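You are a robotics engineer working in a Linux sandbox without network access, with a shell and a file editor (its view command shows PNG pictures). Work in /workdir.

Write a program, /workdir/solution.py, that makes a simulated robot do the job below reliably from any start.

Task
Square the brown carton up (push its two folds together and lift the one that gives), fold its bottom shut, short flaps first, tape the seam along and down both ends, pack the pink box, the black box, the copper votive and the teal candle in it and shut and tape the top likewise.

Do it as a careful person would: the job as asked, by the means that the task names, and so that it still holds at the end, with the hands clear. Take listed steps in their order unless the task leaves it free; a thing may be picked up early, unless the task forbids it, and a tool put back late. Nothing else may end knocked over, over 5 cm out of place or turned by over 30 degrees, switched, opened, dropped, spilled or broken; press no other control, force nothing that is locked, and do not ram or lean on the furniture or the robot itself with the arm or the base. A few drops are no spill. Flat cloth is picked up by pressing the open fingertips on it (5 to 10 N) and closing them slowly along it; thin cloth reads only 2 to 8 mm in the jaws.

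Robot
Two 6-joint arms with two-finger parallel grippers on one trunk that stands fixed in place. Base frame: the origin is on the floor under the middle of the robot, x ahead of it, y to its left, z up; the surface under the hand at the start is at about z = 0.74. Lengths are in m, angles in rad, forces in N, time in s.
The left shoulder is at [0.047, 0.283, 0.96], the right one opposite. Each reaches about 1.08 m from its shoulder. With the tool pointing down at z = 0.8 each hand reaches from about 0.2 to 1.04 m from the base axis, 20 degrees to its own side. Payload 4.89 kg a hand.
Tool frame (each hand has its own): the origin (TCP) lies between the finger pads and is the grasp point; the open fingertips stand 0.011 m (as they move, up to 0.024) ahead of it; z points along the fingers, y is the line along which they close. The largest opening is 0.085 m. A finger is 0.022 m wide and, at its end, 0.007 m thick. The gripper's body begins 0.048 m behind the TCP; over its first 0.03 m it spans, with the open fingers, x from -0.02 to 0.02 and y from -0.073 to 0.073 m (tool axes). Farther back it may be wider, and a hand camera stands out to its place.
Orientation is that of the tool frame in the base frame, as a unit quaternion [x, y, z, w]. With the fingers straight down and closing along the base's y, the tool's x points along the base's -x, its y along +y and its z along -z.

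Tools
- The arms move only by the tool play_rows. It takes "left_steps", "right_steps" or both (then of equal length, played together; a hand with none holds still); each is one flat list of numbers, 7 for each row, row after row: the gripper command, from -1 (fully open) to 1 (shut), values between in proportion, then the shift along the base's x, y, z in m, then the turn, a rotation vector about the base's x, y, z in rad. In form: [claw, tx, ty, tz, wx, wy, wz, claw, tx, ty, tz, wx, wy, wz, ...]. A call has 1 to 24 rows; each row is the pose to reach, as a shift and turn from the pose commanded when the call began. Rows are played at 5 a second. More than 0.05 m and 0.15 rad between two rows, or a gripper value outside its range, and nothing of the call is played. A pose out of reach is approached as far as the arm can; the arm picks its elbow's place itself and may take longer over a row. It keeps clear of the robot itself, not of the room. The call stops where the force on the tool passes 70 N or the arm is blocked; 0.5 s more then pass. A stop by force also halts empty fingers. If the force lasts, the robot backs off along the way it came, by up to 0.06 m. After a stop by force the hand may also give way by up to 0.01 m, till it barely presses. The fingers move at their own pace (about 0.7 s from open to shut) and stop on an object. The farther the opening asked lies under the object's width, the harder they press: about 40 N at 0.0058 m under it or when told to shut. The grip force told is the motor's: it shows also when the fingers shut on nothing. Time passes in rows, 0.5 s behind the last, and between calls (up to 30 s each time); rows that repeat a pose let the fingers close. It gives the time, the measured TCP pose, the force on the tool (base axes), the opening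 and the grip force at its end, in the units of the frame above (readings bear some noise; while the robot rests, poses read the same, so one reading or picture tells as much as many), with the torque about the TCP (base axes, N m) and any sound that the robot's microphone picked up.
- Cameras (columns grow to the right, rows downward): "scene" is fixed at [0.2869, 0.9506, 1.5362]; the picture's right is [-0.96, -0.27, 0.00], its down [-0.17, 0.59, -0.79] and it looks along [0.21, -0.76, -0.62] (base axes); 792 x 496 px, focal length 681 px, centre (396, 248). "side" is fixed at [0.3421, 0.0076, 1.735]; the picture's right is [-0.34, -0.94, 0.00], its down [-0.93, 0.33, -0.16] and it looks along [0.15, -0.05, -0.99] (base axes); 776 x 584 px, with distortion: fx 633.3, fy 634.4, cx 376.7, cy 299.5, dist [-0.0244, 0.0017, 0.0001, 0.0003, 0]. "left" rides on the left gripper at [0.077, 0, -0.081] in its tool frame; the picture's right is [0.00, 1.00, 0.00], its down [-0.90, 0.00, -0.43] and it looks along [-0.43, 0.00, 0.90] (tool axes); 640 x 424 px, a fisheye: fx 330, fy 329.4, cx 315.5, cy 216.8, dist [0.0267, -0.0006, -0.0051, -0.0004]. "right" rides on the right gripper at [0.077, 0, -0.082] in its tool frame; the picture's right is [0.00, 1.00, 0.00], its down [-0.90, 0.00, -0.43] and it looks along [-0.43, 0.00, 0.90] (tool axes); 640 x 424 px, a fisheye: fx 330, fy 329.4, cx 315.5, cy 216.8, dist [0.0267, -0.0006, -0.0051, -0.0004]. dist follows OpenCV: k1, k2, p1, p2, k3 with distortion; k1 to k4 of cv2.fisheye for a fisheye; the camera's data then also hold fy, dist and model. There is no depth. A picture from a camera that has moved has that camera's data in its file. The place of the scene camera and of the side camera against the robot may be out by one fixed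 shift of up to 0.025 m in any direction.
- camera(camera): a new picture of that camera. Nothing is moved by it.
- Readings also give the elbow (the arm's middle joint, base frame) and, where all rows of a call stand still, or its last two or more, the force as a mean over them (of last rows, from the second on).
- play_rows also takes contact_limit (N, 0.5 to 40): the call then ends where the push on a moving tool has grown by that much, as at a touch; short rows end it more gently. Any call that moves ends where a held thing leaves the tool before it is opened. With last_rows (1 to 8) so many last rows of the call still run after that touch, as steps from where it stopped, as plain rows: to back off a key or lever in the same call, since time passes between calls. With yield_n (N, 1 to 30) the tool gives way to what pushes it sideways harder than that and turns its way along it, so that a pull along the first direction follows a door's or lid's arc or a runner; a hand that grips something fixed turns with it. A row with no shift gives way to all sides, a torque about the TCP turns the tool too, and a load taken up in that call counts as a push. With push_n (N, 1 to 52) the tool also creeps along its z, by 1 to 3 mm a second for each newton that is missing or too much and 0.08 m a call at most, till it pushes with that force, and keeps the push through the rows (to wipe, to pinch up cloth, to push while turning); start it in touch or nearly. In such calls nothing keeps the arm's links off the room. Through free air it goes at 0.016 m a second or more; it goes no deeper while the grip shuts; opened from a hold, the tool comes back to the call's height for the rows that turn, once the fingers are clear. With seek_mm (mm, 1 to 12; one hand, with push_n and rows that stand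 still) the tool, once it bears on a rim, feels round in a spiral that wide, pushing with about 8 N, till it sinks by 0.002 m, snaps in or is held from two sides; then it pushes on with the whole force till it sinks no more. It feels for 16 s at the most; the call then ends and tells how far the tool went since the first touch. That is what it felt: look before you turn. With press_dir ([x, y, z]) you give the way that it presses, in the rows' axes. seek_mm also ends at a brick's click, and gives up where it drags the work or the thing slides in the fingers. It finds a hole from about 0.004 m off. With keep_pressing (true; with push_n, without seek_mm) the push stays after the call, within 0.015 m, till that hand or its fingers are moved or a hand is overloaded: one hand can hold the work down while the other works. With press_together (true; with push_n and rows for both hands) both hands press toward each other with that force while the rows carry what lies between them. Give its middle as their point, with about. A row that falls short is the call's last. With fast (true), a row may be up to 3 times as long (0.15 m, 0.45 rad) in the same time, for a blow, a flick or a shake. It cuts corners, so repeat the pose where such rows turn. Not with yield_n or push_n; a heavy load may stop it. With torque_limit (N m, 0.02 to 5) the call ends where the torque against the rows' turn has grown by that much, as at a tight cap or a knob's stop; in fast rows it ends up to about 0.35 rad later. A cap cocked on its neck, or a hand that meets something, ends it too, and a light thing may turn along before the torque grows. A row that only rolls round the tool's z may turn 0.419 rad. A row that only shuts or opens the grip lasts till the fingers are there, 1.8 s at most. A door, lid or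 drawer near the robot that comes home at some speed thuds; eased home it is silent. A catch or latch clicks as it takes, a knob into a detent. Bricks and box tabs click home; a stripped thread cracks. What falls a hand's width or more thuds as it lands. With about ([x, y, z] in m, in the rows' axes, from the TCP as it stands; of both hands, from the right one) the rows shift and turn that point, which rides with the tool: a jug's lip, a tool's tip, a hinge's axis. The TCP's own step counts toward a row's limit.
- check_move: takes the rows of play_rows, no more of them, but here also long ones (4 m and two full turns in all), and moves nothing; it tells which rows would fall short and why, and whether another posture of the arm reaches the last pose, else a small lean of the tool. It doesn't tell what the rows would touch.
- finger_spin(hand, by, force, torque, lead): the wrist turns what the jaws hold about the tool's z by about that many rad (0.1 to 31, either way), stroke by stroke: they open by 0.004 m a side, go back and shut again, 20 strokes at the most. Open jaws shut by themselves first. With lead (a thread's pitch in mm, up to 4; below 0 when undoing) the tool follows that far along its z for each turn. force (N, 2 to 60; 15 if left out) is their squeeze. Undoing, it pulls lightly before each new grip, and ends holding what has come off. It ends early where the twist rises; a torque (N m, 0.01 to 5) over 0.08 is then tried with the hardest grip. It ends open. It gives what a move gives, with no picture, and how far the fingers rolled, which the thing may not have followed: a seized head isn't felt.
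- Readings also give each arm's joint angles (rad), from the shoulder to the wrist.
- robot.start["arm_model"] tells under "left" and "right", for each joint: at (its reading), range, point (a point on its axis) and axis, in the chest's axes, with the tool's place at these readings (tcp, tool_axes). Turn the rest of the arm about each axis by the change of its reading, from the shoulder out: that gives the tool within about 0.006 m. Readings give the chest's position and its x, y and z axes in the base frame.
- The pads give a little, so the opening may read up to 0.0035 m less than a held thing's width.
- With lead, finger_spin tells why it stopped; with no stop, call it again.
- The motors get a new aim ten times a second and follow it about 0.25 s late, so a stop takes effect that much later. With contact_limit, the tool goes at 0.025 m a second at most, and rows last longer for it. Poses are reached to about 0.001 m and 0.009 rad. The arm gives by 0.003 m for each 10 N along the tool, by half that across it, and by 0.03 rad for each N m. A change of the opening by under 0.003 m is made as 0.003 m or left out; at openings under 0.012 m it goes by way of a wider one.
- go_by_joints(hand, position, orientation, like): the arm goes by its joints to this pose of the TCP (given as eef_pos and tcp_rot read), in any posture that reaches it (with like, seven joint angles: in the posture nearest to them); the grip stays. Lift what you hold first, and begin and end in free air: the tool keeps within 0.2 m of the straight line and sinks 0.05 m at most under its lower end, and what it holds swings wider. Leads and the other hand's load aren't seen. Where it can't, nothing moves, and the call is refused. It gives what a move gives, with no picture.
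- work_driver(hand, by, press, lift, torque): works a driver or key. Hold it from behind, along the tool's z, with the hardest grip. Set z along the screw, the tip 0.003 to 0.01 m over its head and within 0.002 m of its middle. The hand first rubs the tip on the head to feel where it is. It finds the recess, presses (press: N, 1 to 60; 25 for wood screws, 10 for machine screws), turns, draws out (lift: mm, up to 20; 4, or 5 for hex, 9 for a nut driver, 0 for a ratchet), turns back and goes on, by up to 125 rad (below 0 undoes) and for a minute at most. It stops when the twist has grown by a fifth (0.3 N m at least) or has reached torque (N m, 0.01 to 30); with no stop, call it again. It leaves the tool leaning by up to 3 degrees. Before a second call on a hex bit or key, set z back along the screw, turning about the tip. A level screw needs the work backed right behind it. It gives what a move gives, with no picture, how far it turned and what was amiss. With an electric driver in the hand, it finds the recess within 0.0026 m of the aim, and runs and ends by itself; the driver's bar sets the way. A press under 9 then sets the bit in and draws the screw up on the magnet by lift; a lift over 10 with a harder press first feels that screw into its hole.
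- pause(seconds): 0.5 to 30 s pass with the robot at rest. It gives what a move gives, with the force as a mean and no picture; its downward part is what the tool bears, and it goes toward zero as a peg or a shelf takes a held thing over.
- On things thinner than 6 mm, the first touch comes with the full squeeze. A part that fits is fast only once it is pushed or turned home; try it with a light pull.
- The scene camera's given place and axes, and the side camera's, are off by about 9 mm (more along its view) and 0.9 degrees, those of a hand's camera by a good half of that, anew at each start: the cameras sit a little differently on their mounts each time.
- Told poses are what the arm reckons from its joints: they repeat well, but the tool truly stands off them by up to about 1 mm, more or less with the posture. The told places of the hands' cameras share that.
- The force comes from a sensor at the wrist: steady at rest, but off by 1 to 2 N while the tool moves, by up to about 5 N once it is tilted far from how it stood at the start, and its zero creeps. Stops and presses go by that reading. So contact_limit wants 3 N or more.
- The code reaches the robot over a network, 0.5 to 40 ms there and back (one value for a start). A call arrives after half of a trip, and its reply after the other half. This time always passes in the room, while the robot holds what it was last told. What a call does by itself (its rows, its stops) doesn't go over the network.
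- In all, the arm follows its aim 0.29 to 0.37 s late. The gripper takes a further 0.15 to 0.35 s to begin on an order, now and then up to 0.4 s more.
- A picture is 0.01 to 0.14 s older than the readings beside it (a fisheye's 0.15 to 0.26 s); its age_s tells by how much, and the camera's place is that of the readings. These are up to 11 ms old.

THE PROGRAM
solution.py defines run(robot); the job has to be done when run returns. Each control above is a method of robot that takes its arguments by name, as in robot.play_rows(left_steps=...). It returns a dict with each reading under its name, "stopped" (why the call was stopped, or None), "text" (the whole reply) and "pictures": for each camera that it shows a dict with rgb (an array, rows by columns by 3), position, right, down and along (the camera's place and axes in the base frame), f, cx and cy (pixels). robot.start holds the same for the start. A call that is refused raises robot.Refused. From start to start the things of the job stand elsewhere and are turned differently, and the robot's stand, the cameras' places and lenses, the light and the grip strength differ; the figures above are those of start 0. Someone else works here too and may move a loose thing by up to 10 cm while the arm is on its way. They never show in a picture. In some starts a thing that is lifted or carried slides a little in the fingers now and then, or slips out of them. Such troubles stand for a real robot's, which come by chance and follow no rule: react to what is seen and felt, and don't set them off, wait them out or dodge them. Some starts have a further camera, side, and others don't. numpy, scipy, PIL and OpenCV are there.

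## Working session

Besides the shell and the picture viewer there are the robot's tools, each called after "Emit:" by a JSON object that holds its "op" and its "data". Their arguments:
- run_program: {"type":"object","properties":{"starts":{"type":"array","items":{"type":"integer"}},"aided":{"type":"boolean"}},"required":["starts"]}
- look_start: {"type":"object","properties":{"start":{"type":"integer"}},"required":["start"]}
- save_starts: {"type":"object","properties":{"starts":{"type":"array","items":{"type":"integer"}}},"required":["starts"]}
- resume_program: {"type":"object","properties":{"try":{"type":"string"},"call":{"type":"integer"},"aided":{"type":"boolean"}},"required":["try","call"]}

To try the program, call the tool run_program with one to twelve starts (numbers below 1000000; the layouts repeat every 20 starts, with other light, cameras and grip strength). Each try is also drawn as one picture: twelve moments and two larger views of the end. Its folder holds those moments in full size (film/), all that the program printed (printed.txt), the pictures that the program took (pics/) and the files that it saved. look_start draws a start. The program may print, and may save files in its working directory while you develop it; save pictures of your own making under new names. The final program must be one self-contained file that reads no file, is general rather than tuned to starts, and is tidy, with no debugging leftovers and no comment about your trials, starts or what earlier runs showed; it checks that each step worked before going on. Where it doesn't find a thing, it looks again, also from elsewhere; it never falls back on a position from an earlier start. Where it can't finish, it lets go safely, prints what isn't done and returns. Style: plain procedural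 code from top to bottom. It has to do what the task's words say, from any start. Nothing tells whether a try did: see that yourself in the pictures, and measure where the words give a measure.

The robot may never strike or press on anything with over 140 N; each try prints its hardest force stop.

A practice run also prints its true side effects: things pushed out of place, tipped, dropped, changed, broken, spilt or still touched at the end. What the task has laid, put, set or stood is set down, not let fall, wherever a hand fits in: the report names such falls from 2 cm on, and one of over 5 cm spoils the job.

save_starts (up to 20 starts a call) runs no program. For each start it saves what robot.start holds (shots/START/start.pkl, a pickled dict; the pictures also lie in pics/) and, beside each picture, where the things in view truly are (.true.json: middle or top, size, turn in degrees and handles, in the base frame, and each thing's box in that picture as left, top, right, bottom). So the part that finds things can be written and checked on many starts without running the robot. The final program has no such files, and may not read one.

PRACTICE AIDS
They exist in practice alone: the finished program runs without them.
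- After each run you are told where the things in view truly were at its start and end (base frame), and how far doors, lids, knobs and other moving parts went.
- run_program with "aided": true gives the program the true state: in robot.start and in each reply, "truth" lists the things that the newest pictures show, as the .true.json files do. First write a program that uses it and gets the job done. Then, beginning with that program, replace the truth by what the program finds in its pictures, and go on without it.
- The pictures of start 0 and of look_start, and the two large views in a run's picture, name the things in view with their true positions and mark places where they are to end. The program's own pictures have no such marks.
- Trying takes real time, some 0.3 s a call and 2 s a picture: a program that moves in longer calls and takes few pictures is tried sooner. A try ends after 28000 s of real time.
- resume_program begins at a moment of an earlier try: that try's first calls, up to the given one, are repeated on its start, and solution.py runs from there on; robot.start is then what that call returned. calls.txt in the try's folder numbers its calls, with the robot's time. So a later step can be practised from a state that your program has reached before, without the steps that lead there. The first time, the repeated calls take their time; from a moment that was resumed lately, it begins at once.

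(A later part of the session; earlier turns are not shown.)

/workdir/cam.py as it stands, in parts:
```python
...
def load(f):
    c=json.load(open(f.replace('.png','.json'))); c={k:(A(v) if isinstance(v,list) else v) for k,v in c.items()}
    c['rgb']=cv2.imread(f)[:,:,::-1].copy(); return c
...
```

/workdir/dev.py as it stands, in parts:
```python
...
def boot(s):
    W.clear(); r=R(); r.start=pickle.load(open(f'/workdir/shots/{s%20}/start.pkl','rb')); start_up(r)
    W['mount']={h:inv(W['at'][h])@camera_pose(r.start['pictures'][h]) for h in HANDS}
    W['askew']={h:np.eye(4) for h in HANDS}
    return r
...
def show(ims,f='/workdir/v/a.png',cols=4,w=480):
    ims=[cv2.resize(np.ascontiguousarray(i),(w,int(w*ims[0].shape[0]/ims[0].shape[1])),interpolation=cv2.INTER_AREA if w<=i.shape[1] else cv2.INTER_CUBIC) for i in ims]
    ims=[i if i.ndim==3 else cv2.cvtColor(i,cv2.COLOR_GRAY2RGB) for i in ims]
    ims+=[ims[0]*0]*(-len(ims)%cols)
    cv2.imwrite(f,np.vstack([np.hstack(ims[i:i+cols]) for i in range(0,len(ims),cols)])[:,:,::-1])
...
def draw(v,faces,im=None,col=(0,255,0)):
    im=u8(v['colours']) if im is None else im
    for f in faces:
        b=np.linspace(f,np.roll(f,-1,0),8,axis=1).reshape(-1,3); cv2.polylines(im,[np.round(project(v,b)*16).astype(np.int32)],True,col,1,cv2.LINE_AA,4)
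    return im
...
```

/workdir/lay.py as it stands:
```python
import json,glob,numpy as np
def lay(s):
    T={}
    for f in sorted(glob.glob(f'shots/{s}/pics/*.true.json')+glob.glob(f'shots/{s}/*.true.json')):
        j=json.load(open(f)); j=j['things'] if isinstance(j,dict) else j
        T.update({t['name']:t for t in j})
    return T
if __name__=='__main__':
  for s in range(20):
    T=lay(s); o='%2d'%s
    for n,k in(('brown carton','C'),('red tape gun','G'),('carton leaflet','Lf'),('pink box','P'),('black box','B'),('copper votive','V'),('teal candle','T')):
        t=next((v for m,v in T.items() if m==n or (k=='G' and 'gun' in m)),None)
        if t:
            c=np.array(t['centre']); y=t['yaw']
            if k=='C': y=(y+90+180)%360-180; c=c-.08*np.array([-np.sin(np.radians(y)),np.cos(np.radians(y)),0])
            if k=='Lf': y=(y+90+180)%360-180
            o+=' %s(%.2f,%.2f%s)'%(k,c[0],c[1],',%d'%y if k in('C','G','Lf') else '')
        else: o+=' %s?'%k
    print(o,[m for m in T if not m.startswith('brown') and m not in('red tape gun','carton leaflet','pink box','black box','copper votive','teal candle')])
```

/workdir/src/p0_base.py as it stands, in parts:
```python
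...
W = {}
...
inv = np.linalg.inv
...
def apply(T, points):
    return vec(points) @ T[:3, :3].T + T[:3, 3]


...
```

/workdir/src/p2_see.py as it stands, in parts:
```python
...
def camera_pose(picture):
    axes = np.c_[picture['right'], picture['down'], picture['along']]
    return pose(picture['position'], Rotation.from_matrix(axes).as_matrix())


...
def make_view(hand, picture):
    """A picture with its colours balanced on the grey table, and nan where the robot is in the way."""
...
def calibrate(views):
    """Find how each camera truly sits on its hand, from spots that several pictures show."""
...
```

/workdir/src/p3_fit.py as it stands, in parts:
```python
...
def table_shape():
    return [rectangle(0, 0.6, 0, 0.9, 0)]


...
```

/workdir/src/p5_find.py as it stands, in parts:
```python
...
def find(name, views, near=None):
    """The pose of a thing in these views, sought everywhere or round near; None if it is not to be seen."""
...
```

Emit:
{"op": "run_program", "data": {"starts": [10,11,12,13,14,15,16,17,18,19]}}

```text
start 10: the program ran to its end; ended at 26 s after 14 calls; force stops 0; side effects: none; picture: runs/023_start10/film.png
truly, at the start (base frame, m): brown carton middle [0.456, 0.314, 0.742], turned -94.0 degrees; pink box middle [0.517, -0.006, 0.763], turned 13.0 degrees; brown carton inside top [0.412, 0.317, 0.823], turned -94.0 degrees; black box middle [0.648, -0.021, 0.757], turned 14.0 degrees; copper votive middle [0.474, -0.113, 0.771], turned 135.0 degrees; teal candle middle [0.39, -0.036, 0.773], turned 108.0 degrees; brown carton right top flap middle [0.53, 0.123, 0.745], turned to -0.0 degrees (shut 90.0, open 0.0); brown carton back top flap middle [0.536, 0.148, 0.751], turned to 0.0 degrees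 (shut 90.0, open 0.0); red tape gun middle [0.437, 0.551, 0.769], turned 13.0 degrees; brown carton right wall middle [0.443, 0.129, 0.745], turned to 2.0 degrees (shut 90.0, open 0.0); brown carton back wall middle [0.445, 0.154, 0.751], turned to 178.0 degrees (shut 90.0, open 0.0); brown carton left top flap middle [0.545, 0.332, 0.748], turned to 0.0 degrees (shut 90.0, open 0.0); video lamp switch middle [0.7, -0.352, 1.033], slid to 0.008 (shut 0.0, open 0.008); brown carton left wall middle [0.458, 0.339, 0.748], turned to 2.0 degrees (shut 90.0, open 0.0); carton leaflet middle [0.758, 0.256, 0.873], turned -83.0 degrees; brown carton right bottom flap middle [0.356, 0.135, 0.745], turned to -0.0 degrees (shut 90.0, open 0.0)
truly, at the end (base frame, m): pink box middle [0.517, -0.006, 0.763], turned 13.0 degrees; brown carton inside top [0.412, 0.317, 0.823], turned -94.0 degrees; black box middle [0.648, -0.021, 0.757], turned 14.0 degrees; copper votive middle [0.474, -0.113, 0.771], turned 135.0 degrees; teal candle middle [0.39, -0.036, 0.773], turned 108.0 degrees; video lamp switch middle [0.7, -0.352, 1.033], slid to 0.008 (shut 0.0, open 0.008); carton leaflet middle [0.758, 0.256, 0.873], turned -83.0 degrees; brown carton back top flap middle [0.536, 0.148, 0.751], turned to 0.0 degrees (shut 90.0, open 0.0); brown carton left top flap middle [0.545, 0.332, 0.748], turned to 0.0 degrees (shut 90.0, open 0.0); brown carton front top flap middle [0.547, 0.307, 0.742], turned to 0.0 degrees (shut 90.0, open 0.0); brown carton right top flap middle [0.53, 0.123, 0.745], turned to -0.0 degrees (shut 90.0, open 0.0); brown carton back wall middle [0.445, 0.154, 0.751], turned to 178.0 degrees (shut 90.0, open 0.0); brown carton left wall middle [0.458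, 0.339, 0.748], turned to 2.0 degrees (shut 90.0, open 0.0); brown carton right wall middle [0.443, 0.129, 0.745], turned to 2.0 degrees (shut 90.0, open 0.0); video lamp middle [0.641, -0.45, 0.513], turned 90.0 degrees; brown carton left bottom flap middle [0.371, 0.345, 0.748], turned to 0.0 degrees (shut 90.0, open 0.0)
truly, parts that move: brown carton right top flap turns from 90 (shut) to 0 (open) degrees: -0 at the start, -0 to -0 on the way, -0 at the end; brown carton back top flap turns from 90 (shut) to 0 (open) degrees: 0 at the start, 0 to 0 on the way, 0 at the end; brown carton right wall turns from 90 (shut) to 0 (open) degrees: 2 at the start, 2 to 2 on the way, 2 at the end; brown carton back wall turns from 90 (shut) to 0 (open) degrees: 178 at the start, 178 to 178 on the way, 178 at the end; brown carton left top flap turns from 90 (shut) to 0 (open) degrees: 0 at the start, 0 to 0 on the way, 0 at the end; video lamp switch slides from 0 (shut) to 8 (open) mm: 8 at the start, 8 to 8 on the way, 8 at the end; brown carton left wall turns from 90 (shut) to 0 (open) degrees: 2 at the start, 2 to 2 on the way, 2 at the end; brown carton right bottom flap turns from 90 (shut) to 0 (open) degrees: -0 at the start, -0 to -0 on the way, -0 at the end
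done 0 t=16

start 11: the program ran to its end; ended at 26 s after 14 calls; force stops 0; side effects: none; picture: runs/023_start11/film.png
truly, at the start (base frame, m): brown carton middle [0.36, 0.323, 0.742], turned -80.0 degrees; pink box middle [0.538, 0.002, 0.763], turned -83.0 degrees; brown carton inside top [0.316, 0.315, 0.823], turned -80.0 degrees; black box middle [0.457, -0.081, 0.757], turned -113.0 degrees; copper votive middle [0.708, -0.117, 0.771], turned 37.0 degrees; teal candle middle [0.337, -0.116, 0.773], turned -37.0 degrees; red tape gun middle [0.46, 0.55, 0.769], turned 12.0 degrees; brown carton right top flap middle [0.478, 0.155, 0.745], turned to -0.0 degrees (shut 90.0, open 0.0); brown carton back top flap middle [0.477, 0.181, 0.751], turned to 0.0 degrees (shut 90.0, open 0.0); brown carton right wall middle [0.392, 0.14, 0.745], turned to 2.0 degrees (shut 90.0, open 0.0); brown carton back wall middle [0.387, 0.165, 0.751], turned to 178.0 degrees (shut 90.0, open 0.0); carton leaflet middle [0.79, 0.198, 0.873], turned -81.0 degrees; brown carton right bottom flap middle [0.305, 0.125, 0.745], turned to -0.0 degrees (shut 90.0, open 0.0); brown carton back bottom flap middle [0.297, 0.149, 0.751], turned to 0.0 degrees (shut 90.0, open 0.0); brown carton left top flap middle [0.442, 0.362, 0.748], turned to 0.0 degrees (shut 90.0, open 0.0); brown carton front top flap middle [0.45, 0.338, 0.742], turned to 0.0 degrees (shut 90.0, open 0.0)
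truly, at the end (base frame, m): brown carton middle [0.36, 0.323, 0.742], turned -80.0 degrees; pink box middle [0.538, 0.002, 0.763], turned -83.0 degrees; brown carton inside top [0.316, 0.315, 0.823], turned -80.0 degrees; black box middle [0.457, -0.081, 0.757], turned -113.0 degrees; copper votive middle [0.708, -0.117, 0.771], turned 37.0 degrees; teal candle middle [0.337, -0.116, 0.773], turned -37.0 degrees; carton leaflet middle [0.79, 0.198, 0.873], turned -81.0 degrees; brown carton back top flap middle [0.477, 0.181, 0.751], turned to 0.0 degrees (shut 90.0, open 0.0); brown carton right top flap middle [0.478, 0.155, 0.745], turned to -0.0 degrees (shut 90.0, open 0.0); brown carton front top flap middle [0.45, 0.338, 0.742], turned to 0.0 degrees (shut 90.0, open 0.0); brown carton left top flap middle [0.442, 0.362, 0.748], turned to 0.0 degrees (shut 90.0, open 0.0); brown carton back wall middle [0.387, 0.165, 0.751], turned to 178.0 degrees (shut 90.0, open 0.0); brown carton right wall middle [0.392, 0.14, 0.745], turned to 2.0 degrees (shut 90.0, open 0.0); video lamp middle [0.641, -0.45, 0.513], turned 90.0 degrees
truly, parts that move: brown carton right top flap turns from 90 (shut) to 0 (open) degrees: -0 at the start, -0 to -0 on the way, -0 at the end; brown carton back top flap turns from 90 (shut) to 0 (open) degrees: 0 at the start, 0 to 0 on the way, 0 at the end; brown carton right wall turns from 90 (shut) to 0 (open) degrees: 2 at the start, 2 to 2 on the way, 2 at the end; brown carton back wall turns from 90 (shut) to 0 (open) degrees: 178 at the start, 178 to 178 on the way, 178 at the end; brown carton right bottom flap turns from 90 (shut) to 0 (open) degrees: -0 at the start, -0 to -0 on the way, -0 at the end; brown carton back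 bottom flap turns from 90 (shut) to 0 (open) degrees: 0 at the start, 0 to 0 on the way, 0 at the end; brown carton left top flap turns from 90 (shut) to 0 (open) degrees: 0 at the start, 0 to 0 on the way, 0 at the end; brown carton front top flap turns from 90 (shut) to 0 (open) degrees: 0 at the start, 0 to 0 on the way, 0 at the end
done 0 t=16

start 12: the program ran to its end; ended at 26 s after 14 calls; force stops 0; side effects: none; picture: runs/023_start12/film.png
truly, at the start (base frame, m): brown carton middle [0.471, 0.255, 0.742], turned -66.0 degrees; pink box middle [0.632, -0.01, 0.763], turned 23.0 degrees; brown carton inside top [0.431, 0.237, 0.823], turned -66.0 degrees; black box middle [0.755, 0.015, 0.757], turned 38.0 degrees; copper votive middle [0.46, -0.088, 0.771], turned 180.0 degrees; teal candle middle [0.609, -0.108, 0.773], turned -73.0 degrees; red tape gun middle [0.61, 0.554, 0.769], turned 8.0 degrees; brown carton right bottom flap middle [0.466, 0.05, 0.745], turned to -0.0 degrees (shut 90.0, open 0.0); brown carton back bottom flap middle [0.452, 0.071, 0.751], turned to 0.0 degrees (shut 90.0, open 0.0); brown carton back wall middle [0.536, 0.108, 0.751], turned to 178.0 degrees (shut 90.0, open 0.0); brown carton left top flap middle [0.541, 0.313, 0.748], turned to 0.0 degrees (shut 90.0, open 0.0); brown carton front top flap middle [0.555, 0.291, 0.742], turned to 0.0 degrees (shut 90.0, open 0.0); brown carton back top flap middle [0.62, 0.145, 0.751], turned to 0.0 degrees (shut 90.0, open 0.0); brown carton left wall middle [0.461, 0.278, 0.748], turned to 2.0 degrees (shut 90.0, open 0.0); brown carton left bottom flap middle [0.381, 0.242, 0.748], turned to 0.0 degrees (shut 90.0, open 0.0); brown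 carton front bottom flap middle [0.388, 0.218, 0.742], turned to 0.0 degrees (shut 90.0, open 0.0)
truly, at the end (base frame, m): brown carton middle [0.471, 0.255, 0.742], turned -66.0 degrees; pink box middle [0.632, -0.01, 0.763], turned 23.0 degrees; brown carton inside top [0.431, 0.237, 0.823], turned -66.0 degrees; black box middle [0.755, 0.015, 0.757], turned 38.0 degrees; copper votive middle [0.46, -0.088, 0.771], turned 180.0 degrees; teal candle middle [0.609, -0.108, 0.773], turned -73.0 degrees; brown carton back top flap middle [0.62, 0.145, 0.751], turned to 0.0 degrees (shut 90.0, open 0.0); brown carton left top flap middle [0.541, 0.313, 0.748], turned to 0.0 degrees (shut 90.0, open 0.0); brown carton front top flap middle [0.555, 0.291, 0.742], turned to 0.0 degrees (shut 90.0, open 0.0); brown carton back wall middle [0.536, 0.108, 0.751], turned to 178.0 degrees (shut 90.0, open 0.0); brown carton left wall middle [0.461, 0.278, 0.748], turned to 2.0 degrees (shut 90.0, open 0.0); brown carton left bottom flap middle [0.381, 0.242, 0.748], turned to 0.0 degrees (shut 90.0, open 0.0); brown carton back bottom flap middle [0.452, 0.071, 0.751], turned to 0.0 degrees (shut 90.0, open 0.0); brown carton front bottom flap middle [0.388, 0.218, 0.742], turned to 0.0 degrees (shut 90.0, open 0.0); carton leaflet middle [0.93, 0.234, 0.873], turned -90.0 degrees
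truly, parts that move: brown carton right bottom flap turns from 90 (shut) to 0 (open) degrees: -0 at the start, -0 to -0 on the way, -0 at the end; brown carton back bottom flap turns from 90 (shut) to 0 (open) degrees: 0 at the start, 0 to 0 on the way, 0 at the end; brown carton back wall turns from 90 (shut) to 0 (open) degrees: 178 at the start, 178 to 178 on the way, 178 at the end; brown carton left top flap turns from 90 (shut) to 0 (open) degrees: 0 at the start, 0 to 0 on the way, 0 at the end; brown carton front top flap turns from 90 (shut) to 0 (open) degrees: 0 at the start, 0 to 0 on the way, 0 at the end; brown carton back top flap turns from 90 (shut) to 0 (open) degrees: 0 at the start, 0 to 0 on the way, 0 at the end; brown carton left wall turns from 90 (shut) to 0 (open) degrees: 2 at the start, 2 to 2 on the way, 2 at the end; brown carton left bottom flap turns from 90 (shut) to 0 (open) degrees: 0 at the start, 0 to 0 on the way, 0 at the end
done 0 t=16

start 13: the program ran to its end; ended at 27 s after 14 calls; force stops 0; side effects: none; picture: runs/023_start13/film.png
truly, at the start (base frame, m): brown carton middle [0.435, 0.209, 0.742], turned -98.0 degrees; pink box middle [0.363, -0.145, 0.763], turned 100.0 degrees; brown carton inside top [0.391, 0.216, 0.823], turned -98.0 degrees; black box middle [0.456, -0.171, 0.757], turned 153.0 degrees; copper votive middle [0.282, -0.101, 0.771], turned 170.0 degrees; teal candle middle [0.646, -0.05, 0.773], turned 29.0 degrees; red tape gun middle [0.517, 0.424, 0.769], turned -1.0 degrees; brown carton left top flap middle [0.525, 0.222, 0.748], turned to 0.0 degrees (shut 90.0, open 0.0); brown carton back top flap middle [0.502, 0.038, 0.751], turned to 0.0 degrees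 (shut 90.0, open 0.0); brown carton left wall middle [0.438, 0.234, 0.748], turned to 2.0 degrees (shut 90.0, open 0.0); video lamp switch middle [0.7, -0.452, 1.033], slid to 0.008 (shut 0.0, open 0.008); brown carton front top flap middle [0.525, 0.196, 0.742], turned to 0.0 degrees (shut 90.0, open 0.0); brown carton right wall middle [0.408, 0.026, 0.745], turned to 2.0 degrees (shut 90.0, open 0.0); brown carton back wall middle [0.412, 0.051, 0.751], turned to 178.0 degrees (shut 90.0, open 0.0); brown carton left bottom flap middle [0.352, 0.247, 0.748], turned to 0.0 degrees (shut 90.0, open 0.0); carton leaflet middle [0.812, 0.152, 0.873], turned -95.0 degrees
truly, at the end (base frame, m): pink box middle [0.363, -0.145, 0.763], turned 100.0 degrees; brown carton inside top [0.391, 0.216, 0.823], turned -98.0 degrees; black box middle [0.456, -0.171, 0.757], turned 153.0 degrees; copper votive middle [0.282, -0.101, 0.771], turned 170.0 degrees; teal candle middle [0.646, -0.05, 0.773], turned 29.0 degrees; video lamp switch middle [0.7, -0.452, 1.033], slid to 0.008 (shut 0.0, open 0.008); carton leaflet middle [0.812, 0.152, 0.873], turned -95.0 degrees; brown carton left top flap middle [0.525, 0.222, 0.748], turned to 0.0 degrees (shut 90.0, open 0.0); brown carton front top flap middle [0.525, 0.196, 0.742], turned to 0.0 degrees (shut 90.0, open 0.0); red tape gun middle [0.517, 0.424, 0.769], turned -1.0 degrees; brown carton left wall middle [0.438, 0.234, 0.748], turned to 2.0 degrees (shut 90.0, open 0.0); brown carton back top flap middle [0.502, 0.038, 0.751], turned to 0.0 degrees (shut 90.0, open 0.0); brown carton left bottom flap middle [0.352, 0.247, 0.748], turned to 0.0 degrees (shut 90.0, open 0.0); brown carton back wall middle [0.412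, 0.051, 0.751], turned to 178.0 degrees (shut 90.0, open 0.0)
truly, parts that move: brown carton left top flap turns from 90 (shut) to 0 (open) degrees: 0 at the start, 0 to 0 on the way, 0 at the end; brown carton back top flap turns from 90 (shut) to 0 (open) degrees: 0 at the start, 0 to 0 on the way, 0 at the end; brown carton left wall turns from 90 (shut) to 0 (open) degrees: 2 at the start, 2 to 2 on the way, 2 at the end; video lamp switch slides from 0 (shut) to 8 (open) mm: 8 at the start, 8 to 8 on the way, 8 at the end; brown carton front top flap turns from 90 (shut) to 0 (open) degrees: 0 at the start, 0 to 0 on the way, 0 at the end; brown carton right wall turns from 90 (shut) to 0 (open) degrees: 2 at the start, 2 to 2 on the way, 2 at the end; brown carton back wall turns from 90 (shut) to 0 (open) degrees: 178 at the start, 178 to 178 on the way, 178 at the end; brown carton left bottom flap turns from 90 (shut) to 0 (open) degrees: 0 at the start, 0 to 0 on the way, 0 at the end
done 0 t=16

start 14: the program ran to its end; ended at 26 s after 14 calls; force stops 0; side effects: none; picture: runs/023_start14/film.png
truly, at the start (base frame, m): brown carton middle [0.675, 0.117, 0.742], turned -135.0 degrees; pink box middle [0.568, -0.214, 0.763], turned -57.0 degrees; brown carton inside top [0.644, 0.148, 0.823], turned -135.0 degrees; black box middle [0.488, -0.14, 0.757], turned 107.0 degrees; copper votive middle [0.32, -0.065, 0.771], turned 135.0 degrees; teal candle middle [0.359, 0.041, 0.773], turned 142.0 degrees; red tape gun middle [0.829, 0.265, 0.769], turned -35.0 degrees; brown carton left bottom flap middle [0.631, 0.196, 0.748], turned to 0.0 degrees (shut 90.0, open 0.0); carton leaflet middle [0.858, -0.18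, 0.873], turned -135.0 degrees; brown carton front bottom flap middle [0.611, 0.181, 0.742], turned to 0.0 degrees (shut 90.0, open 0.0); brown carton back top flap middle [0.627, -0.061, 0.751], turned to 0.0 degrees (shut 90.0, open 0.0); brown carton right top flap middle [0.606, -0.076, 0.745], turned to -0.0 degrees (shut 90.0, open 0.0); brown carton left wall middle [0.693, 0.134, 0.748], turned to 2.0 degrees (shut 90.0, open 0.0); brown carton right wall middle [0.544, -0.014, 0.745], turned to 2.0 degrees (shut 90.0, open 0.0); brown carton back wall middle [0.562, 0.003, 0.751], turned to 178.0 degrees (shut 90.0, open 0.0); brown carton left top flap middle [0.755, 0.072, 0.748], turned to 0.0 degrees (shut 90.0, open 0.0)
truly, at the end (base frame, m): pink box middle [0.568, -0.214, 0.763], turned -57.0 degrees; brown carton inside top [0.644, 0.148, 0.823], turned -135.0 degrees; black box middle [0.488, -0.14, 0.757], turned 107.0 degrees; copper votive middle [0.32, -0.065, 0.771], turned 135.0 degrees; teal candle middle [0.359, 0.041, 0.773], turned 142.0 degrees; brown carton left bottom flap middle [0.631, 0.196, 0.748], turned to 0.0 degrees (shut 90.0, open 0.0); brown carton back top flap middle [0.627, -0.061, 0.751], turned to 0.0 degrees (shut 90.0, open 0.0); brown carton right top flap middle [0.606, -0.076, 0.745], turned to -0.0 degrees (shut 90.0, open 0.0); brown carton front bottom flap middle [0.611, 0.181, 0.742], turned to 0.0 degrees (shut 90.0, open 0.0); brown carton back wall middle [0.562, 0.003, 0.751], turned to 178.0 degrees (shut 90.0, open 0.0); brown carton right wall middle [0.544, -0.014, 0.745], turned to 2.0 degrees (shut 90.0, open 0.0); brown carton left wall middle [0.693, 0.134, 0.748], turned to 2.0 degrees (shut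 90.0, open 0.0); carton leaflet middle [0.858, -0.18, 0.873], turned -135.0 degrees; brown carton back bottom flap middle [0.498, 0.068, 0.751], turned to 0.0 degrees (shut 90.0, open 0.0); brown carton right bottom flap middle [0.483, 0.048, 0.745], turned to -0.0 degrees (shut 90.0, open 0.0); red tape gun middle [0.829, 0.265, 0.769], turned -35.0 degrees
truly, parts that move: brown carton left bottom flap turns from 90 (shut) to 0 (open) degrees: 0 at the start, 0 to 0 on the way, 0 at the end; brown carton front bottom flap turns from 90 (shut) to 0 (open) degrees: 0 at the start, 0 to 0 on the way, 0 at the end; brown carton back top flap turns from 90 (shut) to 0 (open) degrees: 0 at the start, 0 to 0 on the way, 0 at the end; brown carton right top flap turns from 90 (shut) to 0 (open) degrees: -0 at the start, -0 to -0 on the way, -0 at the end; brown carton left wall turns from 90 (shut) to 0 (open) degrees: 2 at the start, 2 to 2 on the way, 2 at the end; brown carton right wall turns from 90 (shut) to 0 (open) degrees: 2 at the start, 2 to 2 on the way, 2 at the end; brown carton back wall turns from 90 (shut) to 0 (open) degrees: 178 at the start, 178 to 178 on the way, 178 at the end; brown carton left top flap turns from 90 (shut) to 0 (open) degrees: 0 at the start, 0 to 0 on the way, 0 at the end
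done 0 t=16

start 15: the program ran to its end; ended at 27 s after 14 calls; force stops 0; side effects: none; picture: runs/023_start15/film.png
truly, at the start (base frame, m): brown carton middle [0.403, 0.229, 0.742], turned -91.0 degrees; pink box middle [0.578, -0.094, 0.763], turned -27.0 degrees; brown carton inside top [0.358, 0.23, 0.823], turned -91.0 degrees; black box middle [0.695, -0.196, 0.757], turned 104.0 degrees; copper votive middle [0.32, -0.105, 0.771], turned 125.0 degrees; teal candle middle [0.37, -0.248, 0.773], turned 125.0 degrees; brown carton left top flap middle [0.49, 0.253, 0.748], turned to 0.0 degrees (shut 90.0, open 0.0); brown carton front top flap middle [0.494, 0.228, 0.742], turned to 0.0 degrees (shut 90.0, open 0.0); red tape gun middle [0.52, 0.464, 0.769], turned 17.0 degrees; brown carton left wall middle [0.403, 0.254, 0.748], turned to 2.0 degrees (shut 90.0, open 0.0); carton leaflet middle [0.794, 0.087, 0.873], turned -80.0 degrees; brown carton right top flap middle [0.488, 0.043, 0.745], turned to -0.0 degrees (shut 90.0, open 0.0); brown carton back top flap middle [0.492, 0.068, 0.751], turned to 0.0 degrees (shut 90.0, open 0.0); brown carton left bottom flap middle [0.316, 0.255, 0.748], turned to 0.0 degrees (shut 90.0, open 0.0); brown carton front bottom flap middle [0.311, 0.23, 0.742], turned to 0.0 degrees (shut 90.0, open 0.0); brown carton right wall middle [0.4, 0.044, 0.745], turned to 2.0 degrees (shut 90.0, open 0.0)
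truly, at the end (base frame, m): brown carton middle [0.403, 0.229, 0.742], turned -91.0 degrees; pink box middle [0.578, -0.094, 0.763], turned -27.0 degrees; brown carton inside top [0.358, 0.23, 0.823], turned -91.0 degrees; black box middle [0.695, -0.196, 0.757], turned 104.0 degrees; copper votive middle [0.32, -0.105, 0.771], turned 125.0 degrees; teal candle middle [0.37, -0.248, 0.773], turned 125.0 degrees; video lamp switch middle [0.7, -0.452, 1.033], slid to 0.008 (shut 0.0, open 0.008); brown carton left top flap middle [0.49, 0.253, 0.748], turned to 0.0 degrees (shut 90.0, open 0.0); carton leaflet middle [0.794, 0.087, 0.873], turned -80.0 degrees; brown carton front top flap middle [0.494, 0.228, 0.742], turned to 0.0 degrees (shut 90.0, open 0.0); brown carton left wall middle [0.403, 0.254, 0.748], turned to 2.0 degrees (shut 90.0, open 0.0); brown carton back top flap middle [0.492, 0.068, 0.751], turned to 0.0 degrees (shut 90.0, open 0.0); red tape gun middle [0.52, 0.464, 0.769], turned 17.0 degrees
truly, parts that move: brown carton left top flap turns from 90 (shut) to 0 (open) degrees: 0 at the start, 0 to 0 on the way, 0 at the end; brown carton front top flap turns from 90 (shut) to 0 (open) degrees: 0 at the start, 0 to 0 on the way, 0 at the end; brown carton left wall turns from 90 (shut) to 0 (open) degrees: 2 at the start, 2 to 2 on the way, 2 at the end; brown carton right top flap turns from 90 (shut) to 0 (open) degrees: -0 at the start, -0 to -0 on the way, -0 at the end; brown carton back top flap turns from 90 (shut) to 0 (open) degrees: 0 at the start, 0 to 0 on the way, 0 at the end; brown carton left bottom flap turns from 90 (shut) to 0 (open) degrees: 0 at the start, 0 to 0 on the way, 0 at the end; brown carton front bottom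 flap turns from 90 (shut) to 0 (open) degrees: 0 at the start, 0 to 0 on the way, 0 at the end; brown carton right wall turns from 90 (shut) to 0 (open) degrees: 2 at the start, 2 to 2 on the way, 2 at the end
done 0 t=16

start 16: the program ran to its end; ended at 87 s after 38 calls; force stops 0; side effects: none; picture: runs/023_start16/film.png
truly, at the start (base frame, m): brown carton middle [0.325, 0.148, 0.742], turned -88.0 degrees; pink box middle [0.375, -0.142, 0.763], turned 1.0 degrees; brown carton inside top [0.28, 0.146, 0.823], turned -88.0 degrees; black box middle [0.619, -0.202, 0.757], turned 116.0 degrees; copper votive middle [0.273, -0.183, 0.771], turned 13.0 degrees; teal candle middle [0.407, -0.251, 0.773], turned -139.0 degrees; red tape gun middle [0.41, 0.378, 0.769], turned 9.0 degrees; carton leaflet middle [0.711, 0.165, 0.873], turned -83.0 degrees; brown carton left top flap middle [0.411, 0.176, 0.748], turned to 0.0 degrees (shut 90.0, open 0.0); brown carton front top flap middle [0.416, 0.151, 0.742], turned to 0.0 degrees (shut 90.0, open 0.0); brown carton left wall middle [0.324, 0.173, 0.748], turned to 2.0 degrees (shut 90.0, open 0.0); video lamp switch middle [0.65, -0.502, 1.033], slid to 0.008 (shut 0.0, open 0.008); brown carton right top flap middle [0.419, -0.034, 0.745], turned to -0.0 degrees (shut 90.0, open 0.0); brown carton back top flap middle [0.422, -0.009, 0.751], turned to 0.0 degrees (shut 90.0, open 0.0); brown carton left bottom flap middle [0.236, 0.169, 0.748], turned to 0.0 degrees (shut 90.0, open 0.0); brown carton front bottom flap middle [0.233, 0.144, 0.742], turned to 0.0 degrees (shut 90.0, open 0.0)
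truly, at the end (base frame, m): brown carton middle [0.325, 0.148, 0.742], turned -88.0 degrees; pink box middle [0.375, -0.142, 0.763], turned 1.0 degrees; brown carton inside top [0.28, 0.146, 0.823], turned -88.0 degrees; black box middle [0.619, -0.202, 0.757], turned 116.0 degrees; copper votive middle [0.273, -0.183, 0.771], turned 13.0 degrees; teal candle middle [0.407, -0.251, 0.773], turned -139.0 degrees; carton leaflet middle [0.711, 0.165, 0.873], turned -83.0 degrees; video lamp switch middle [0.65, -0.502, 1.033], slid to 0.008 (shut 0.0, open 0.008); red tape gun middle [0.41, 0.378, 0.769], turned 9.0 degrees; brown carton left top flap middle [0.411, 0.176, 0.748], turned to 0.0 degrees (shut 90.0, open 0.0); brown carton right top flap middle [0.419, -0.034, 0.745], turned to -0.0 degrees (shut 90.0, open 0.0); brown carton back top flap middle [0.422, -0.009, 0.751], turned to 0.0 degrees (shut 90.0, open 0.0); brown carton front top flap middle [0.416, 0.151, 0.742], turned to 0.0 degrees (shut 90.0, open 0.0); brown carton back wall middle [0.331, -0.012, 0.751], turned to 178.0 degrees (shut 90.0, open 0.0); brown carton left wall middle [0.324, 0.173, 0.748], turned to 2.0 degrees (shut 90.0, open 0.0)
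truly, parts that move: brown carton left top flap turns from 90 (shut) to 0 (open) degrees: 0 at the start, 0 to 0 on the way, 0 at the end; brown carton front top flap turns from 90 (shut) to 0 (open) degrees: 0 at the start, 0 to 0 on the way, 0 at the end; brown carton left wall turns from 90 (shut) to 0 (open) degrees: 2 at the start, 2 to 2 on the way, 2 at the end; video lamp switch slides from 0 (shut) to 8 (open) mm: 8 at the start, 8 to 8 on the way, 8 at the end; brown carton right top flap turns from 90 (shut) to 0 (open) degrees: -0 at the start, -0 to -0 on the way, -0 at the end; brown carton back top flap turns from 90 (shut) to 0 (open) degrees: 0 at the start, 0 to 0 on the way, 0 at the end; brown carton left bottom flap turns from 90 (shut) to 0 (open) degrees: 0 at the start, 0 to 0 on the way, 0 at the end; brown carton front bottom flap turns from 90 (shut) to 0 (open) degrees: 0 at the start, 0 to 0 on the way, 0 at the end
FAILED 0 survey Stuck('not found: flat, gun, pink box, copper votive, teal candle') t=69

start 17: the program ran to its end; ended at 27 s after 14 calls; force stops 0; side effects: none; picture: runs/023_start17/film.png
truly, at the start (base frame, m): brown carton middle [0.572, 0.183, 0.742], turned -89.0 degrees; pink box middle [0.569, -0.149, 0.763], turned -9.0 degrees; brown carton inside top [0.527, 0.182, 0.823], turned -89.0 degrees; black box middle [0.55, -0.246, 0.757], turned -49.0 degrees; copper votive middle [0.395, -0.101, 0.771], turned 59.0 degrees; teal candle middle [0.367, -0.264, 0.773], turned 177.0 degrees; red tape gun middle [0.547, 0.402, 0.769], turned 5.0 degrees; video lamp switch middle [0.75, -0.502, 1.033], slid to 0.008 (shut 0.0, open 0.008); brown carton left top flap middle [0.659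, 0.21, 0.748], turned to 0.0 degrees (shut 90.0, open 0.0); brown carton left wall middle [0.571, 0.209, 0.748], turned to 2.0 degrees (shut 90.0, open 0.0); brown carton right top flap middle [0.663, 0.0, 0.745], turned to -0.0 degrees (shut 90.0, open 0.0); brown carton right wall middle [0.576, -0.002, 0.745], turned to 2.0 degrees (shut 90.0, open 0.0); carton leaflet middle [0.851, -0.006, 0.873], turned -92.0 degrees; brown carton front top flap middle [0.663, 0.185, 0.742], turned to 0.0 degrees (shut 90.0, open 0.0); brown carton back top flap middle [0.667, 0.026, 0.751], turned to 0.0 degrees (shut 90.0, open 0.0); brown carton back wall middle [0.575, 0.024, 0.751], turned to 178.0 degrees (shut 90.0, open 0.0)
truly, at the end (base frame, m): brown carton middle [0.572, 0.183, 0.742], turned -89.0 degrees; pink box middle [0.569, -0.149, 0.763], turned -9.0 degrees; brown carton inside top [0.527, 0.182, 0.823], turned -89.0 degrees; black box middle [0.55, -0.246, 0.757], turned -49.0 degrees; copper votive middle [0.395, -0.101, 0.771], turned 59.0 degrees; teal candle middle [0.367, -0.264, 0.773], turned 177.0 degrees; brown carton left wall middle [0.571, 0.209, 0.748], turned to 2.0 degrees (shut 90.0, open 0.0); brown carton left top flap middle [0.659, 0.21, 0.748], turned to 0.0 degrees (shut 90.0, open 0.0); brown carton front top flap middle [0.663, 0.185, 0.742], turned to 0.0 degrees (shut 90.0, open 0.0); brown carton left bottom flap middle [0.484, 0.207, 0.748], turned to 0.0 degrees (shut 90.0, open 0.0); red tape gun middle [0.547, 0.402, 0.769], turned 5.0 degrees; brown carton front bottom flap middle [0.48, 0.181, 0.742], turned to 0.0 degrees (shut 90.0, open 0.0); brown carton back wall middle [0.575, 0.024, 0.751], turned to 178.0 degrees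 (shut 90.0, open 0.0); brown carton back bottom flap middle [0.484, 0.022, 0.751], turned to 0.0 degrees (shut 90.0, open 0.0); video lamp switch middle [0.75, -0.502, 1.033], slid to 0.008 (shut 0.0, open 0.008); brown carton back top flap middle [0.667, 0.026, 0.751], turned to 0.0 degrees (shut 90.0, open 0.0)
truly, parts that move: video lamp switch slides from 0 (shut) to 8 (open) mm: 8 at the start, 8 to 8 on the way, 8 at the end; brown carton left top flap turns from 90 (shut) to 0 (open) degrees: 0 at the start, 0 to 0 on the way, 0 at the end; brown carton left wall turns from 90 (shut) to 0 (open) degrees: 2 at the start, 2 to 2 on the way, 2 at the end; brown carton right top flap turns from 90 (shut) to 0 (open) degrees: -0 at the start, -0 to -0 on the way, -0 at the end; brown carton right wall turns from 90 (shut) to 0 (open) degrees: 2 at the start, 2 to 2 on the way, 2 at the end; brown carton front top flap turns from 90 (shut) to 0 (open) degrees: 0 at the start, 0 to 0 on the way, 0 at the end; brown carton back top flap turns from 90 (shut) to 0 (open) degrees: 0 at the start, 0 to 0 on the way, 0 at the end; brown carton back wall turns from 90 (shut) to 0 (open) degrees: 178 at the start, 178 to 178 on the way, 178 at the end
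done 0 t=16

start 18: the program ran to its end; ended at 26 s after 14 calls; force stops 0; side effects: none; picture: runs/023_start18/film.png
truly, at the start (base frame, m): brown carton middle [0.44, 0.158, 0.742], turned -69.0 degrees; pink box middle [0.475, -0.168, 0.763], turned -79.0 degrees; brown carton inside top [0.399, 0.142, 0.823], turned -69.0 degrees; black box middle [0.586, -0.229, 0.757], turned -179.0 degrees; copper votive middle [0.335, -0.186, 0.771], turned -73.0 degrees; teal candle middle [0.393, -0.284, 0.773], turned 137.0 degrees; video lamp switch middle [0.75, -0.502, 1.033], slid to 0.008 (shut 0.0, open 0.008); red tape gun middle [0.553, 0.401, 0.769], turned -13.0 degrees; brown carton left top flap middle [0.513, 0.213, 0.748], turned to 0.0 degrees (shut 90.0, open 0.0); brown carton front top flap middle [0.525, 0.191, 0.742], turned to 0.0 degrees (shut 90.0, open 0.0); carton leaflet middle [0.828, 0.025, 0.873], turned -82.0 degrees; brown carton right wall middle [0.507, -0.014, 0.745], turned to 2.0 degrees (shut 90.0, open 0.0); brown carton right top flap middle [0.588, 0.017, 0.745], turned to -0.0 degrees (shut 90.0, open 0.0); brown carton back top flap middle [0.583, 0.042, 0.751], turned to 0.0 degrees (shut 90.0, open 0.0); brown carton back wall middle [0.498, 0.009, 0.751], turned to 178.0 degrees (shut 90.0, open 0.0); brown carton right bottom flap middle [0.425, -0.046, 0.745], turned to -0.0 degrees (shut 90.0, open 0.0)
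truly, at the end (base frame, m): brown carton middle [0.44, 0.158, 0.742], turned -69.0 degrees; pink box middle [0.475, -0.168, 0.763], turned -79.0 degrees; brown carton inside top [0.399, 0.142, 0.823], turned -69.0 degrees; black box middle [0.586, -0.229, 0.757], turned -179.0 degrees; copper votive middle [0.335, -0.186, 0.771], turned -73.0 degrees; teal candle middle [0.393, -0.284, 0.773], turned 137.0 degrees; brown carton left top flap middle [0.513, 0.213, 0.748], turned to 0.0 degrees (shut 90.0, open 0.0); red tape gun middle [0.553, 0.401, 0.769], turned -13.0 degrees; brown carton front top flap middle [0.525, 0.191, 0.742], turned to 0.0 degrees (shut 90.0, open 0.0); brown carton back wall middle [0.498, 0.009, 0.751], turned to 178.0 degrees (shut 90.0, open 0.0); brown carton back top flap middle [0.583, 0.042, 0.751], turned to 0.0 degrees (shut 90.0, open 0.0); brown carton left wall middle [0.431, 0.182, 0.748], turned to 2.0 degrees (shut 90.0, open 0.0); video lamp switch middle [0.75, -0.502, 1.033], slid to 0.008 (shut 0.0, open 0.008); carton leaflet middle [0.828, 0.025, 0.873], turned -82.0 degrees; brown carton back bottom flap middle [0.412, -0.024, 0.751], turned to 0.0 degrees (shut 90.0, open 0.0)
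truly, parts that move: video lamp switch slides from 0 (shut) to 8 (open) mm: 8 at the start, 8 to 8 on the way, 8 at the end; brown carton left top flap turns from 90 (shut) to 0 (open) degrees: 0 at the start, 0 to 0 on the way, 0 at the end; brown carton front top flap turns from 90 (shut) to 0 (open) degrees: 0 at the start, 0 to 0 on the way, 0 at the end; brown carton right wall turns from 90 (shut) to 0 (open) degrees: 2 at the start, 2 to 2 on the way, 2 at the end; brown carton right top flap turns from 90 (shut) to 0 (open) degrees: -0 at the start, -0 to -0 on the way, -0 at the end; brown carton back top flap turns from 90 (shut) to 0 (open) degrees: 0 at the start, 0 to 0 on the way, 0 at the end; brown carton back wall turns from 90 (shut) to 0 (open) degrees: 178 at the start, 178 to 178 on the way, 178 at the end; brown carton right bottom flap turns from 90 (shut) to 0 (open) degrees: -0 at the start, -0 to -0 on the way, -0 at the end
done 0 t=16

start 19: the program ran to its end; ended at 26 s after 14 calls; force stops 0; side effects: none; picture: runs/023_start19/film.png
truly, at the start (base frame, m): brown carton middle [0.451, 0.196, 0.742], turned -104.0 degrees; pink box middle [0.318, -0.22, 0.763], turned -24.0 degrees; brown carton inside top [0.408, 0.207, 0.823], turned -104.0 degrees; black box middle [0.38, -0.109, 0.757], turned 137.0 degrees; copper votive middle [0.465, -0.112, 0.771], turned 2.0 degrees; teal candle middle [0.546, -0.142, 0.773], turned -37.0 degrees; brown carton back top flap middle [0.5, 0.019, 0.751], turned to 0.0 degrees (shut 90.0, open 0.0); brown carton right wall middle [0.405, 0.017, 0.745], turned to 2.0 degrees (shut 90.0, open 0.0); brown carton back wall middle [0.412, 0.041, 0.751], turned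 to 178.0 degrees (shut 90.0, open 0.0); carton leaflet middle [0.736, 0.15, 0.873], turned -82.0 degrees; red tape gun middle [0.431, 0.429, 0.769], turned 1.0 degrees; brown carton right bottom flap middle [0.321, 0.039, 0.745], turned to -0.0 degrees (shut 90.0, open 0.0); brown carton back bottom flap middle [0.323, 0.064, 0.751], turned to 0.0 degrees (shut 90.0, open 0.0); brown carton front top flap middle [0.54, 0.174, 0.742], turned to 0.0 degrees (shut 90.0, open 0.0); brown carton left top flap middle [0.542, 0.199, 0.748], turned to 0.0 degrees (shut 90.0, open 0.0); brown carton left wall middle [0.457, 0.221, 0.748], turned to 2.0 degrees (shut 90.0, open 0.0)
truly, at the end (base frame, m): brown carton middle [0.451, 0.196, 0.742], turned -104.0 degrees; pink box middle [0.318, -0.22, 0.763], turned -24.0 degrees; brown carton inside top [0.408, 0.207, 0.823], turned -104.0 degrees; black box middle [0.38, -0.109, 0.757], turned 137.0 degrees; copper votive middle [0.465, -0.112, 0.771], turned 2.0 degrees; teal candle middle [0.546, -0.142, 0.773], turned -37.0 degrees; video lamp switch middle [0.65, -0.452, 1.033], slid to 0.008 (shut 0.0, open 0.008); carton leaflet middle [0.736, 0.15, 0.873], turned -82.0 degrees; brown carton left top flap middle [0.542, 0.199, 0.748], turned to 0.0 degrees (shut 90.0, open 0.0); brown carton front top flap middle [0.54, 0.174, 0.742], turned to 0.0 degrees (shut 90.0, open 0.0); brown carton left wall middle [0.457, 0.221, 0.748], turned to 2.0 degrees (shut 90.0, open 0.0); brown carton back top flap middle [0.5, 0.019, 0.751], turned to 0.0 degrees (shut 90.0, open 0.0); red tape gun middle [0.431, 0.429, 0.769], turned 1.0 degrees; brown carton left bottom flap middle [0.373, 0.242, 0.748], turned to 0.0 degrees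 (shut 90.0, open 0.0); brown carton back wall middle [0.412, 0.041, 0.751], turned to 178.0 degrees (shut 90.0, open 0.0); brown carton front bottom flap middle [0.363, 0.219, 0.742], turned to 0.0 degrees (shut 90.0, open 0.0)
truly, parts that move: brown carton back top flap turns from 90 (shut) to 0 (open) degrees: 0 at the start, 0 to 0 on the way, 0 at the end; brown carton right wall turns from 90 (shut) to 0 (open) degrees: 2 at the start, 2 to 2 on the way, 2 at the end; brown carton back wall turns from 90 (shut) to 0 (open) degrees: 178 at the start, 178 to 178 on the way, 178 at the end; brown carton right bottom flap turns from 90 (shut) to 0 (open) degrees: -0 at the start, -0 to -0 on the way, -0 at the end; brown carton back bottom flap turns from 90 (shut) to 0 (open) degrees: 0 at the start, 0 to 0 on the way, 0 at the end; brown carton front top flap turns from 90 (shut) to 0 (open) degrees: 0 at the start, 0 to 0 on the way, 0 at the end; brown carton left top flap turns from 90 (shut) to 0 (open) degrees: 0 at the start, 0 to 0 on the way, 0 at the end; brown carton left wall turns from 90 (shut) to 0 (open) degrees: 2 at the start, 2 to 2 on the way, 2 at the end
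done 0 t=16
```

```bash
cd /workdir; for s in 10 11 12 13 14 15 16 17 18 19; do echo $s $(grep -E 'table|leaflet|flat|gun|box|votive|candle' runs/023_start$s/log.txt | grep -v Stuck | head -11 | awk '{$1="";print}' | sed -E 's/\[[^]]*\]//; s/ +/ /g' | cut -c1-28 | tr '\n' '|') $(grep table runs/023_start$s/log.txt | head -1 | cut -c13-50); done
cat >> dev.py <<'EOF'
def run_views(d,idx=None):
    d=sorted(glob.glob('/workdir/runs/'+d))[-1]; boot(int(d.split('start')[-1])); out=pickle.load(open(d+'/views.pkl','rb'))
    fs=[f for f in sorted(glob.glob(d+'/pics/*.png')) if '/000_' not in f][-len(out):]; V=[]
    for i,(p,f) in enumerate(zip(out,fs)):
        if (idx is not None and i not in idx) or p['hand']=='scene': continue
        p['rgb']=cv2.imread(f)[:,:,::-1].copy(); W['at']=p['at']; W['reply']=p['reply']; v=make_view(p['hand'],p); v['truth']=p['truth']; V.append(v)
        W['mount'][p['hand']]=inv(p['at'][p['hand']])@camera_pose(p); W['askew']=p['askew']; W['things']=p['things']; W['blocks']=p['blocks']
    return V
def state(d,k):
    d=sorted(glob.glob('/workdir/runs/'+d))[-1]; W.update(pickle.load(open(d+'/state.pkl','rb'))[k])
EOF
cat > t2.py <<'EOF'
exec(open('dev.py').read())
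V=run_views('023_start16',range(8)); calibrate(V); F=find('table',V)
show([draw(v,[apply(F,table_shape()[0])]) for v in V],w=400)
EOF
python3 t2.py
```

```text
10 table 0.466 0.516| leaflet 0.405 0.571| flat 0.75 0.951| gun 0.617 0.899| pink box 0.433 0.962| black box 0.536 0.941| copper votive 0.852 0.801| teal candle 0.697 0.876| [ 0.248 -0.179 0.18 ] 0.466 0.516
11 table 0.374 0.413| leaflet 0.189 0.484| flat 0.677 0.797| gun 0.69 0.901| pink box 0.56 0.965| black box 0.559 0.923| copper votive 0.832 0.917| teal candle 0.733 0.903| [ 0.246 -0.181 0.006] 0.374 0.413
12 table 0.349 0.474| leaflet 0.306 0.668| flat 0.761 0.841| gun 0.728 0.867| pink box 0.495 0.962| black box 0.564 0.979| copper votive 0.84 0.808| teal candle 0.515 0.921| [ 0.346 -0.181 0.068] 0.349 0.474
13 table 0.398 0.493| leaflet 0.355 0.576| flat 0.842 0.973| gun 0.795 0.89| pink box 0.555 0.884| black box 0.544 0.932| copper votive 0.855 0.844| teal candle 0.753 0.917| [ 0.247 -0.279 0.022] 0.398 0.493
14 table 0.42 0.467| leaflet 0.221 0.609| flat 0.849 0.97| gun 0.679 0.904| pink box 0.552 0.968| black box 0.475 0.92| copper votive 0.853 0.841| teal candle 0.688 0.904| [ 0.187 -0.09 -44.889] 0.42 0.467
15 table 0.404 0.487| leaflet 0.225 0.499| flat 0.835 0.974| gun 0.718 0.871| pink box 0.615 0.95| black box 0.533 0.971| copper votive 0.818 0.825| teal candle 0.732 0.915| [ 0.246 -0.281 -0.139] 0.404 0.487
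16 table 0.314 0.271| leaflet 0.201 0.464| flat 0.231 0.144| gun 0.483 0.376| pink box 0.106 0.775| black box 0.546 0.951| copper votive 0.112 0.462| teal candle 0.0 0.0| flat 0.186 0.179| gun 0.493 0.415| pink box 0.102 0.704| [ 0.472 -0.337 1.746] 0.314 0.271
17 table 0.418 0.511| leaflet 0.294 0.675| flat 0.865 0.951| gun 0.615 0.884| pink box 0.592 0.935| black box 0.531 0.9| copper votive 0.801 0.817| teal candle 0.761 0.932| [ 0.295 -0.33 0.018] 0.418 0.511
18 table 0.406 0.48| leaflet 0.337 0.66| flat 0.741 0.937| gun 0.73 0.917| pink box 0.455 0.861| black box 0.372 0.932| copper votive 0.784 0.816| teal candle 0.735 0.937| [ 0.296 -0.331 0.1 ] 0.406 0.48
19 table 0.429 0.476| leaflet 0.261 0.513| flat 0.838 0.953| gun 0.776 0.915| pink box 0.485 0.759| black box 0.533 0.885| copper votive 0.771 0.838| teal candle 0.671 0.925| [ 0.195 -0.28 -0.012] 0.429 0.476
    table [ 0.472 -0.337  1.746] 0.314 0.271
```

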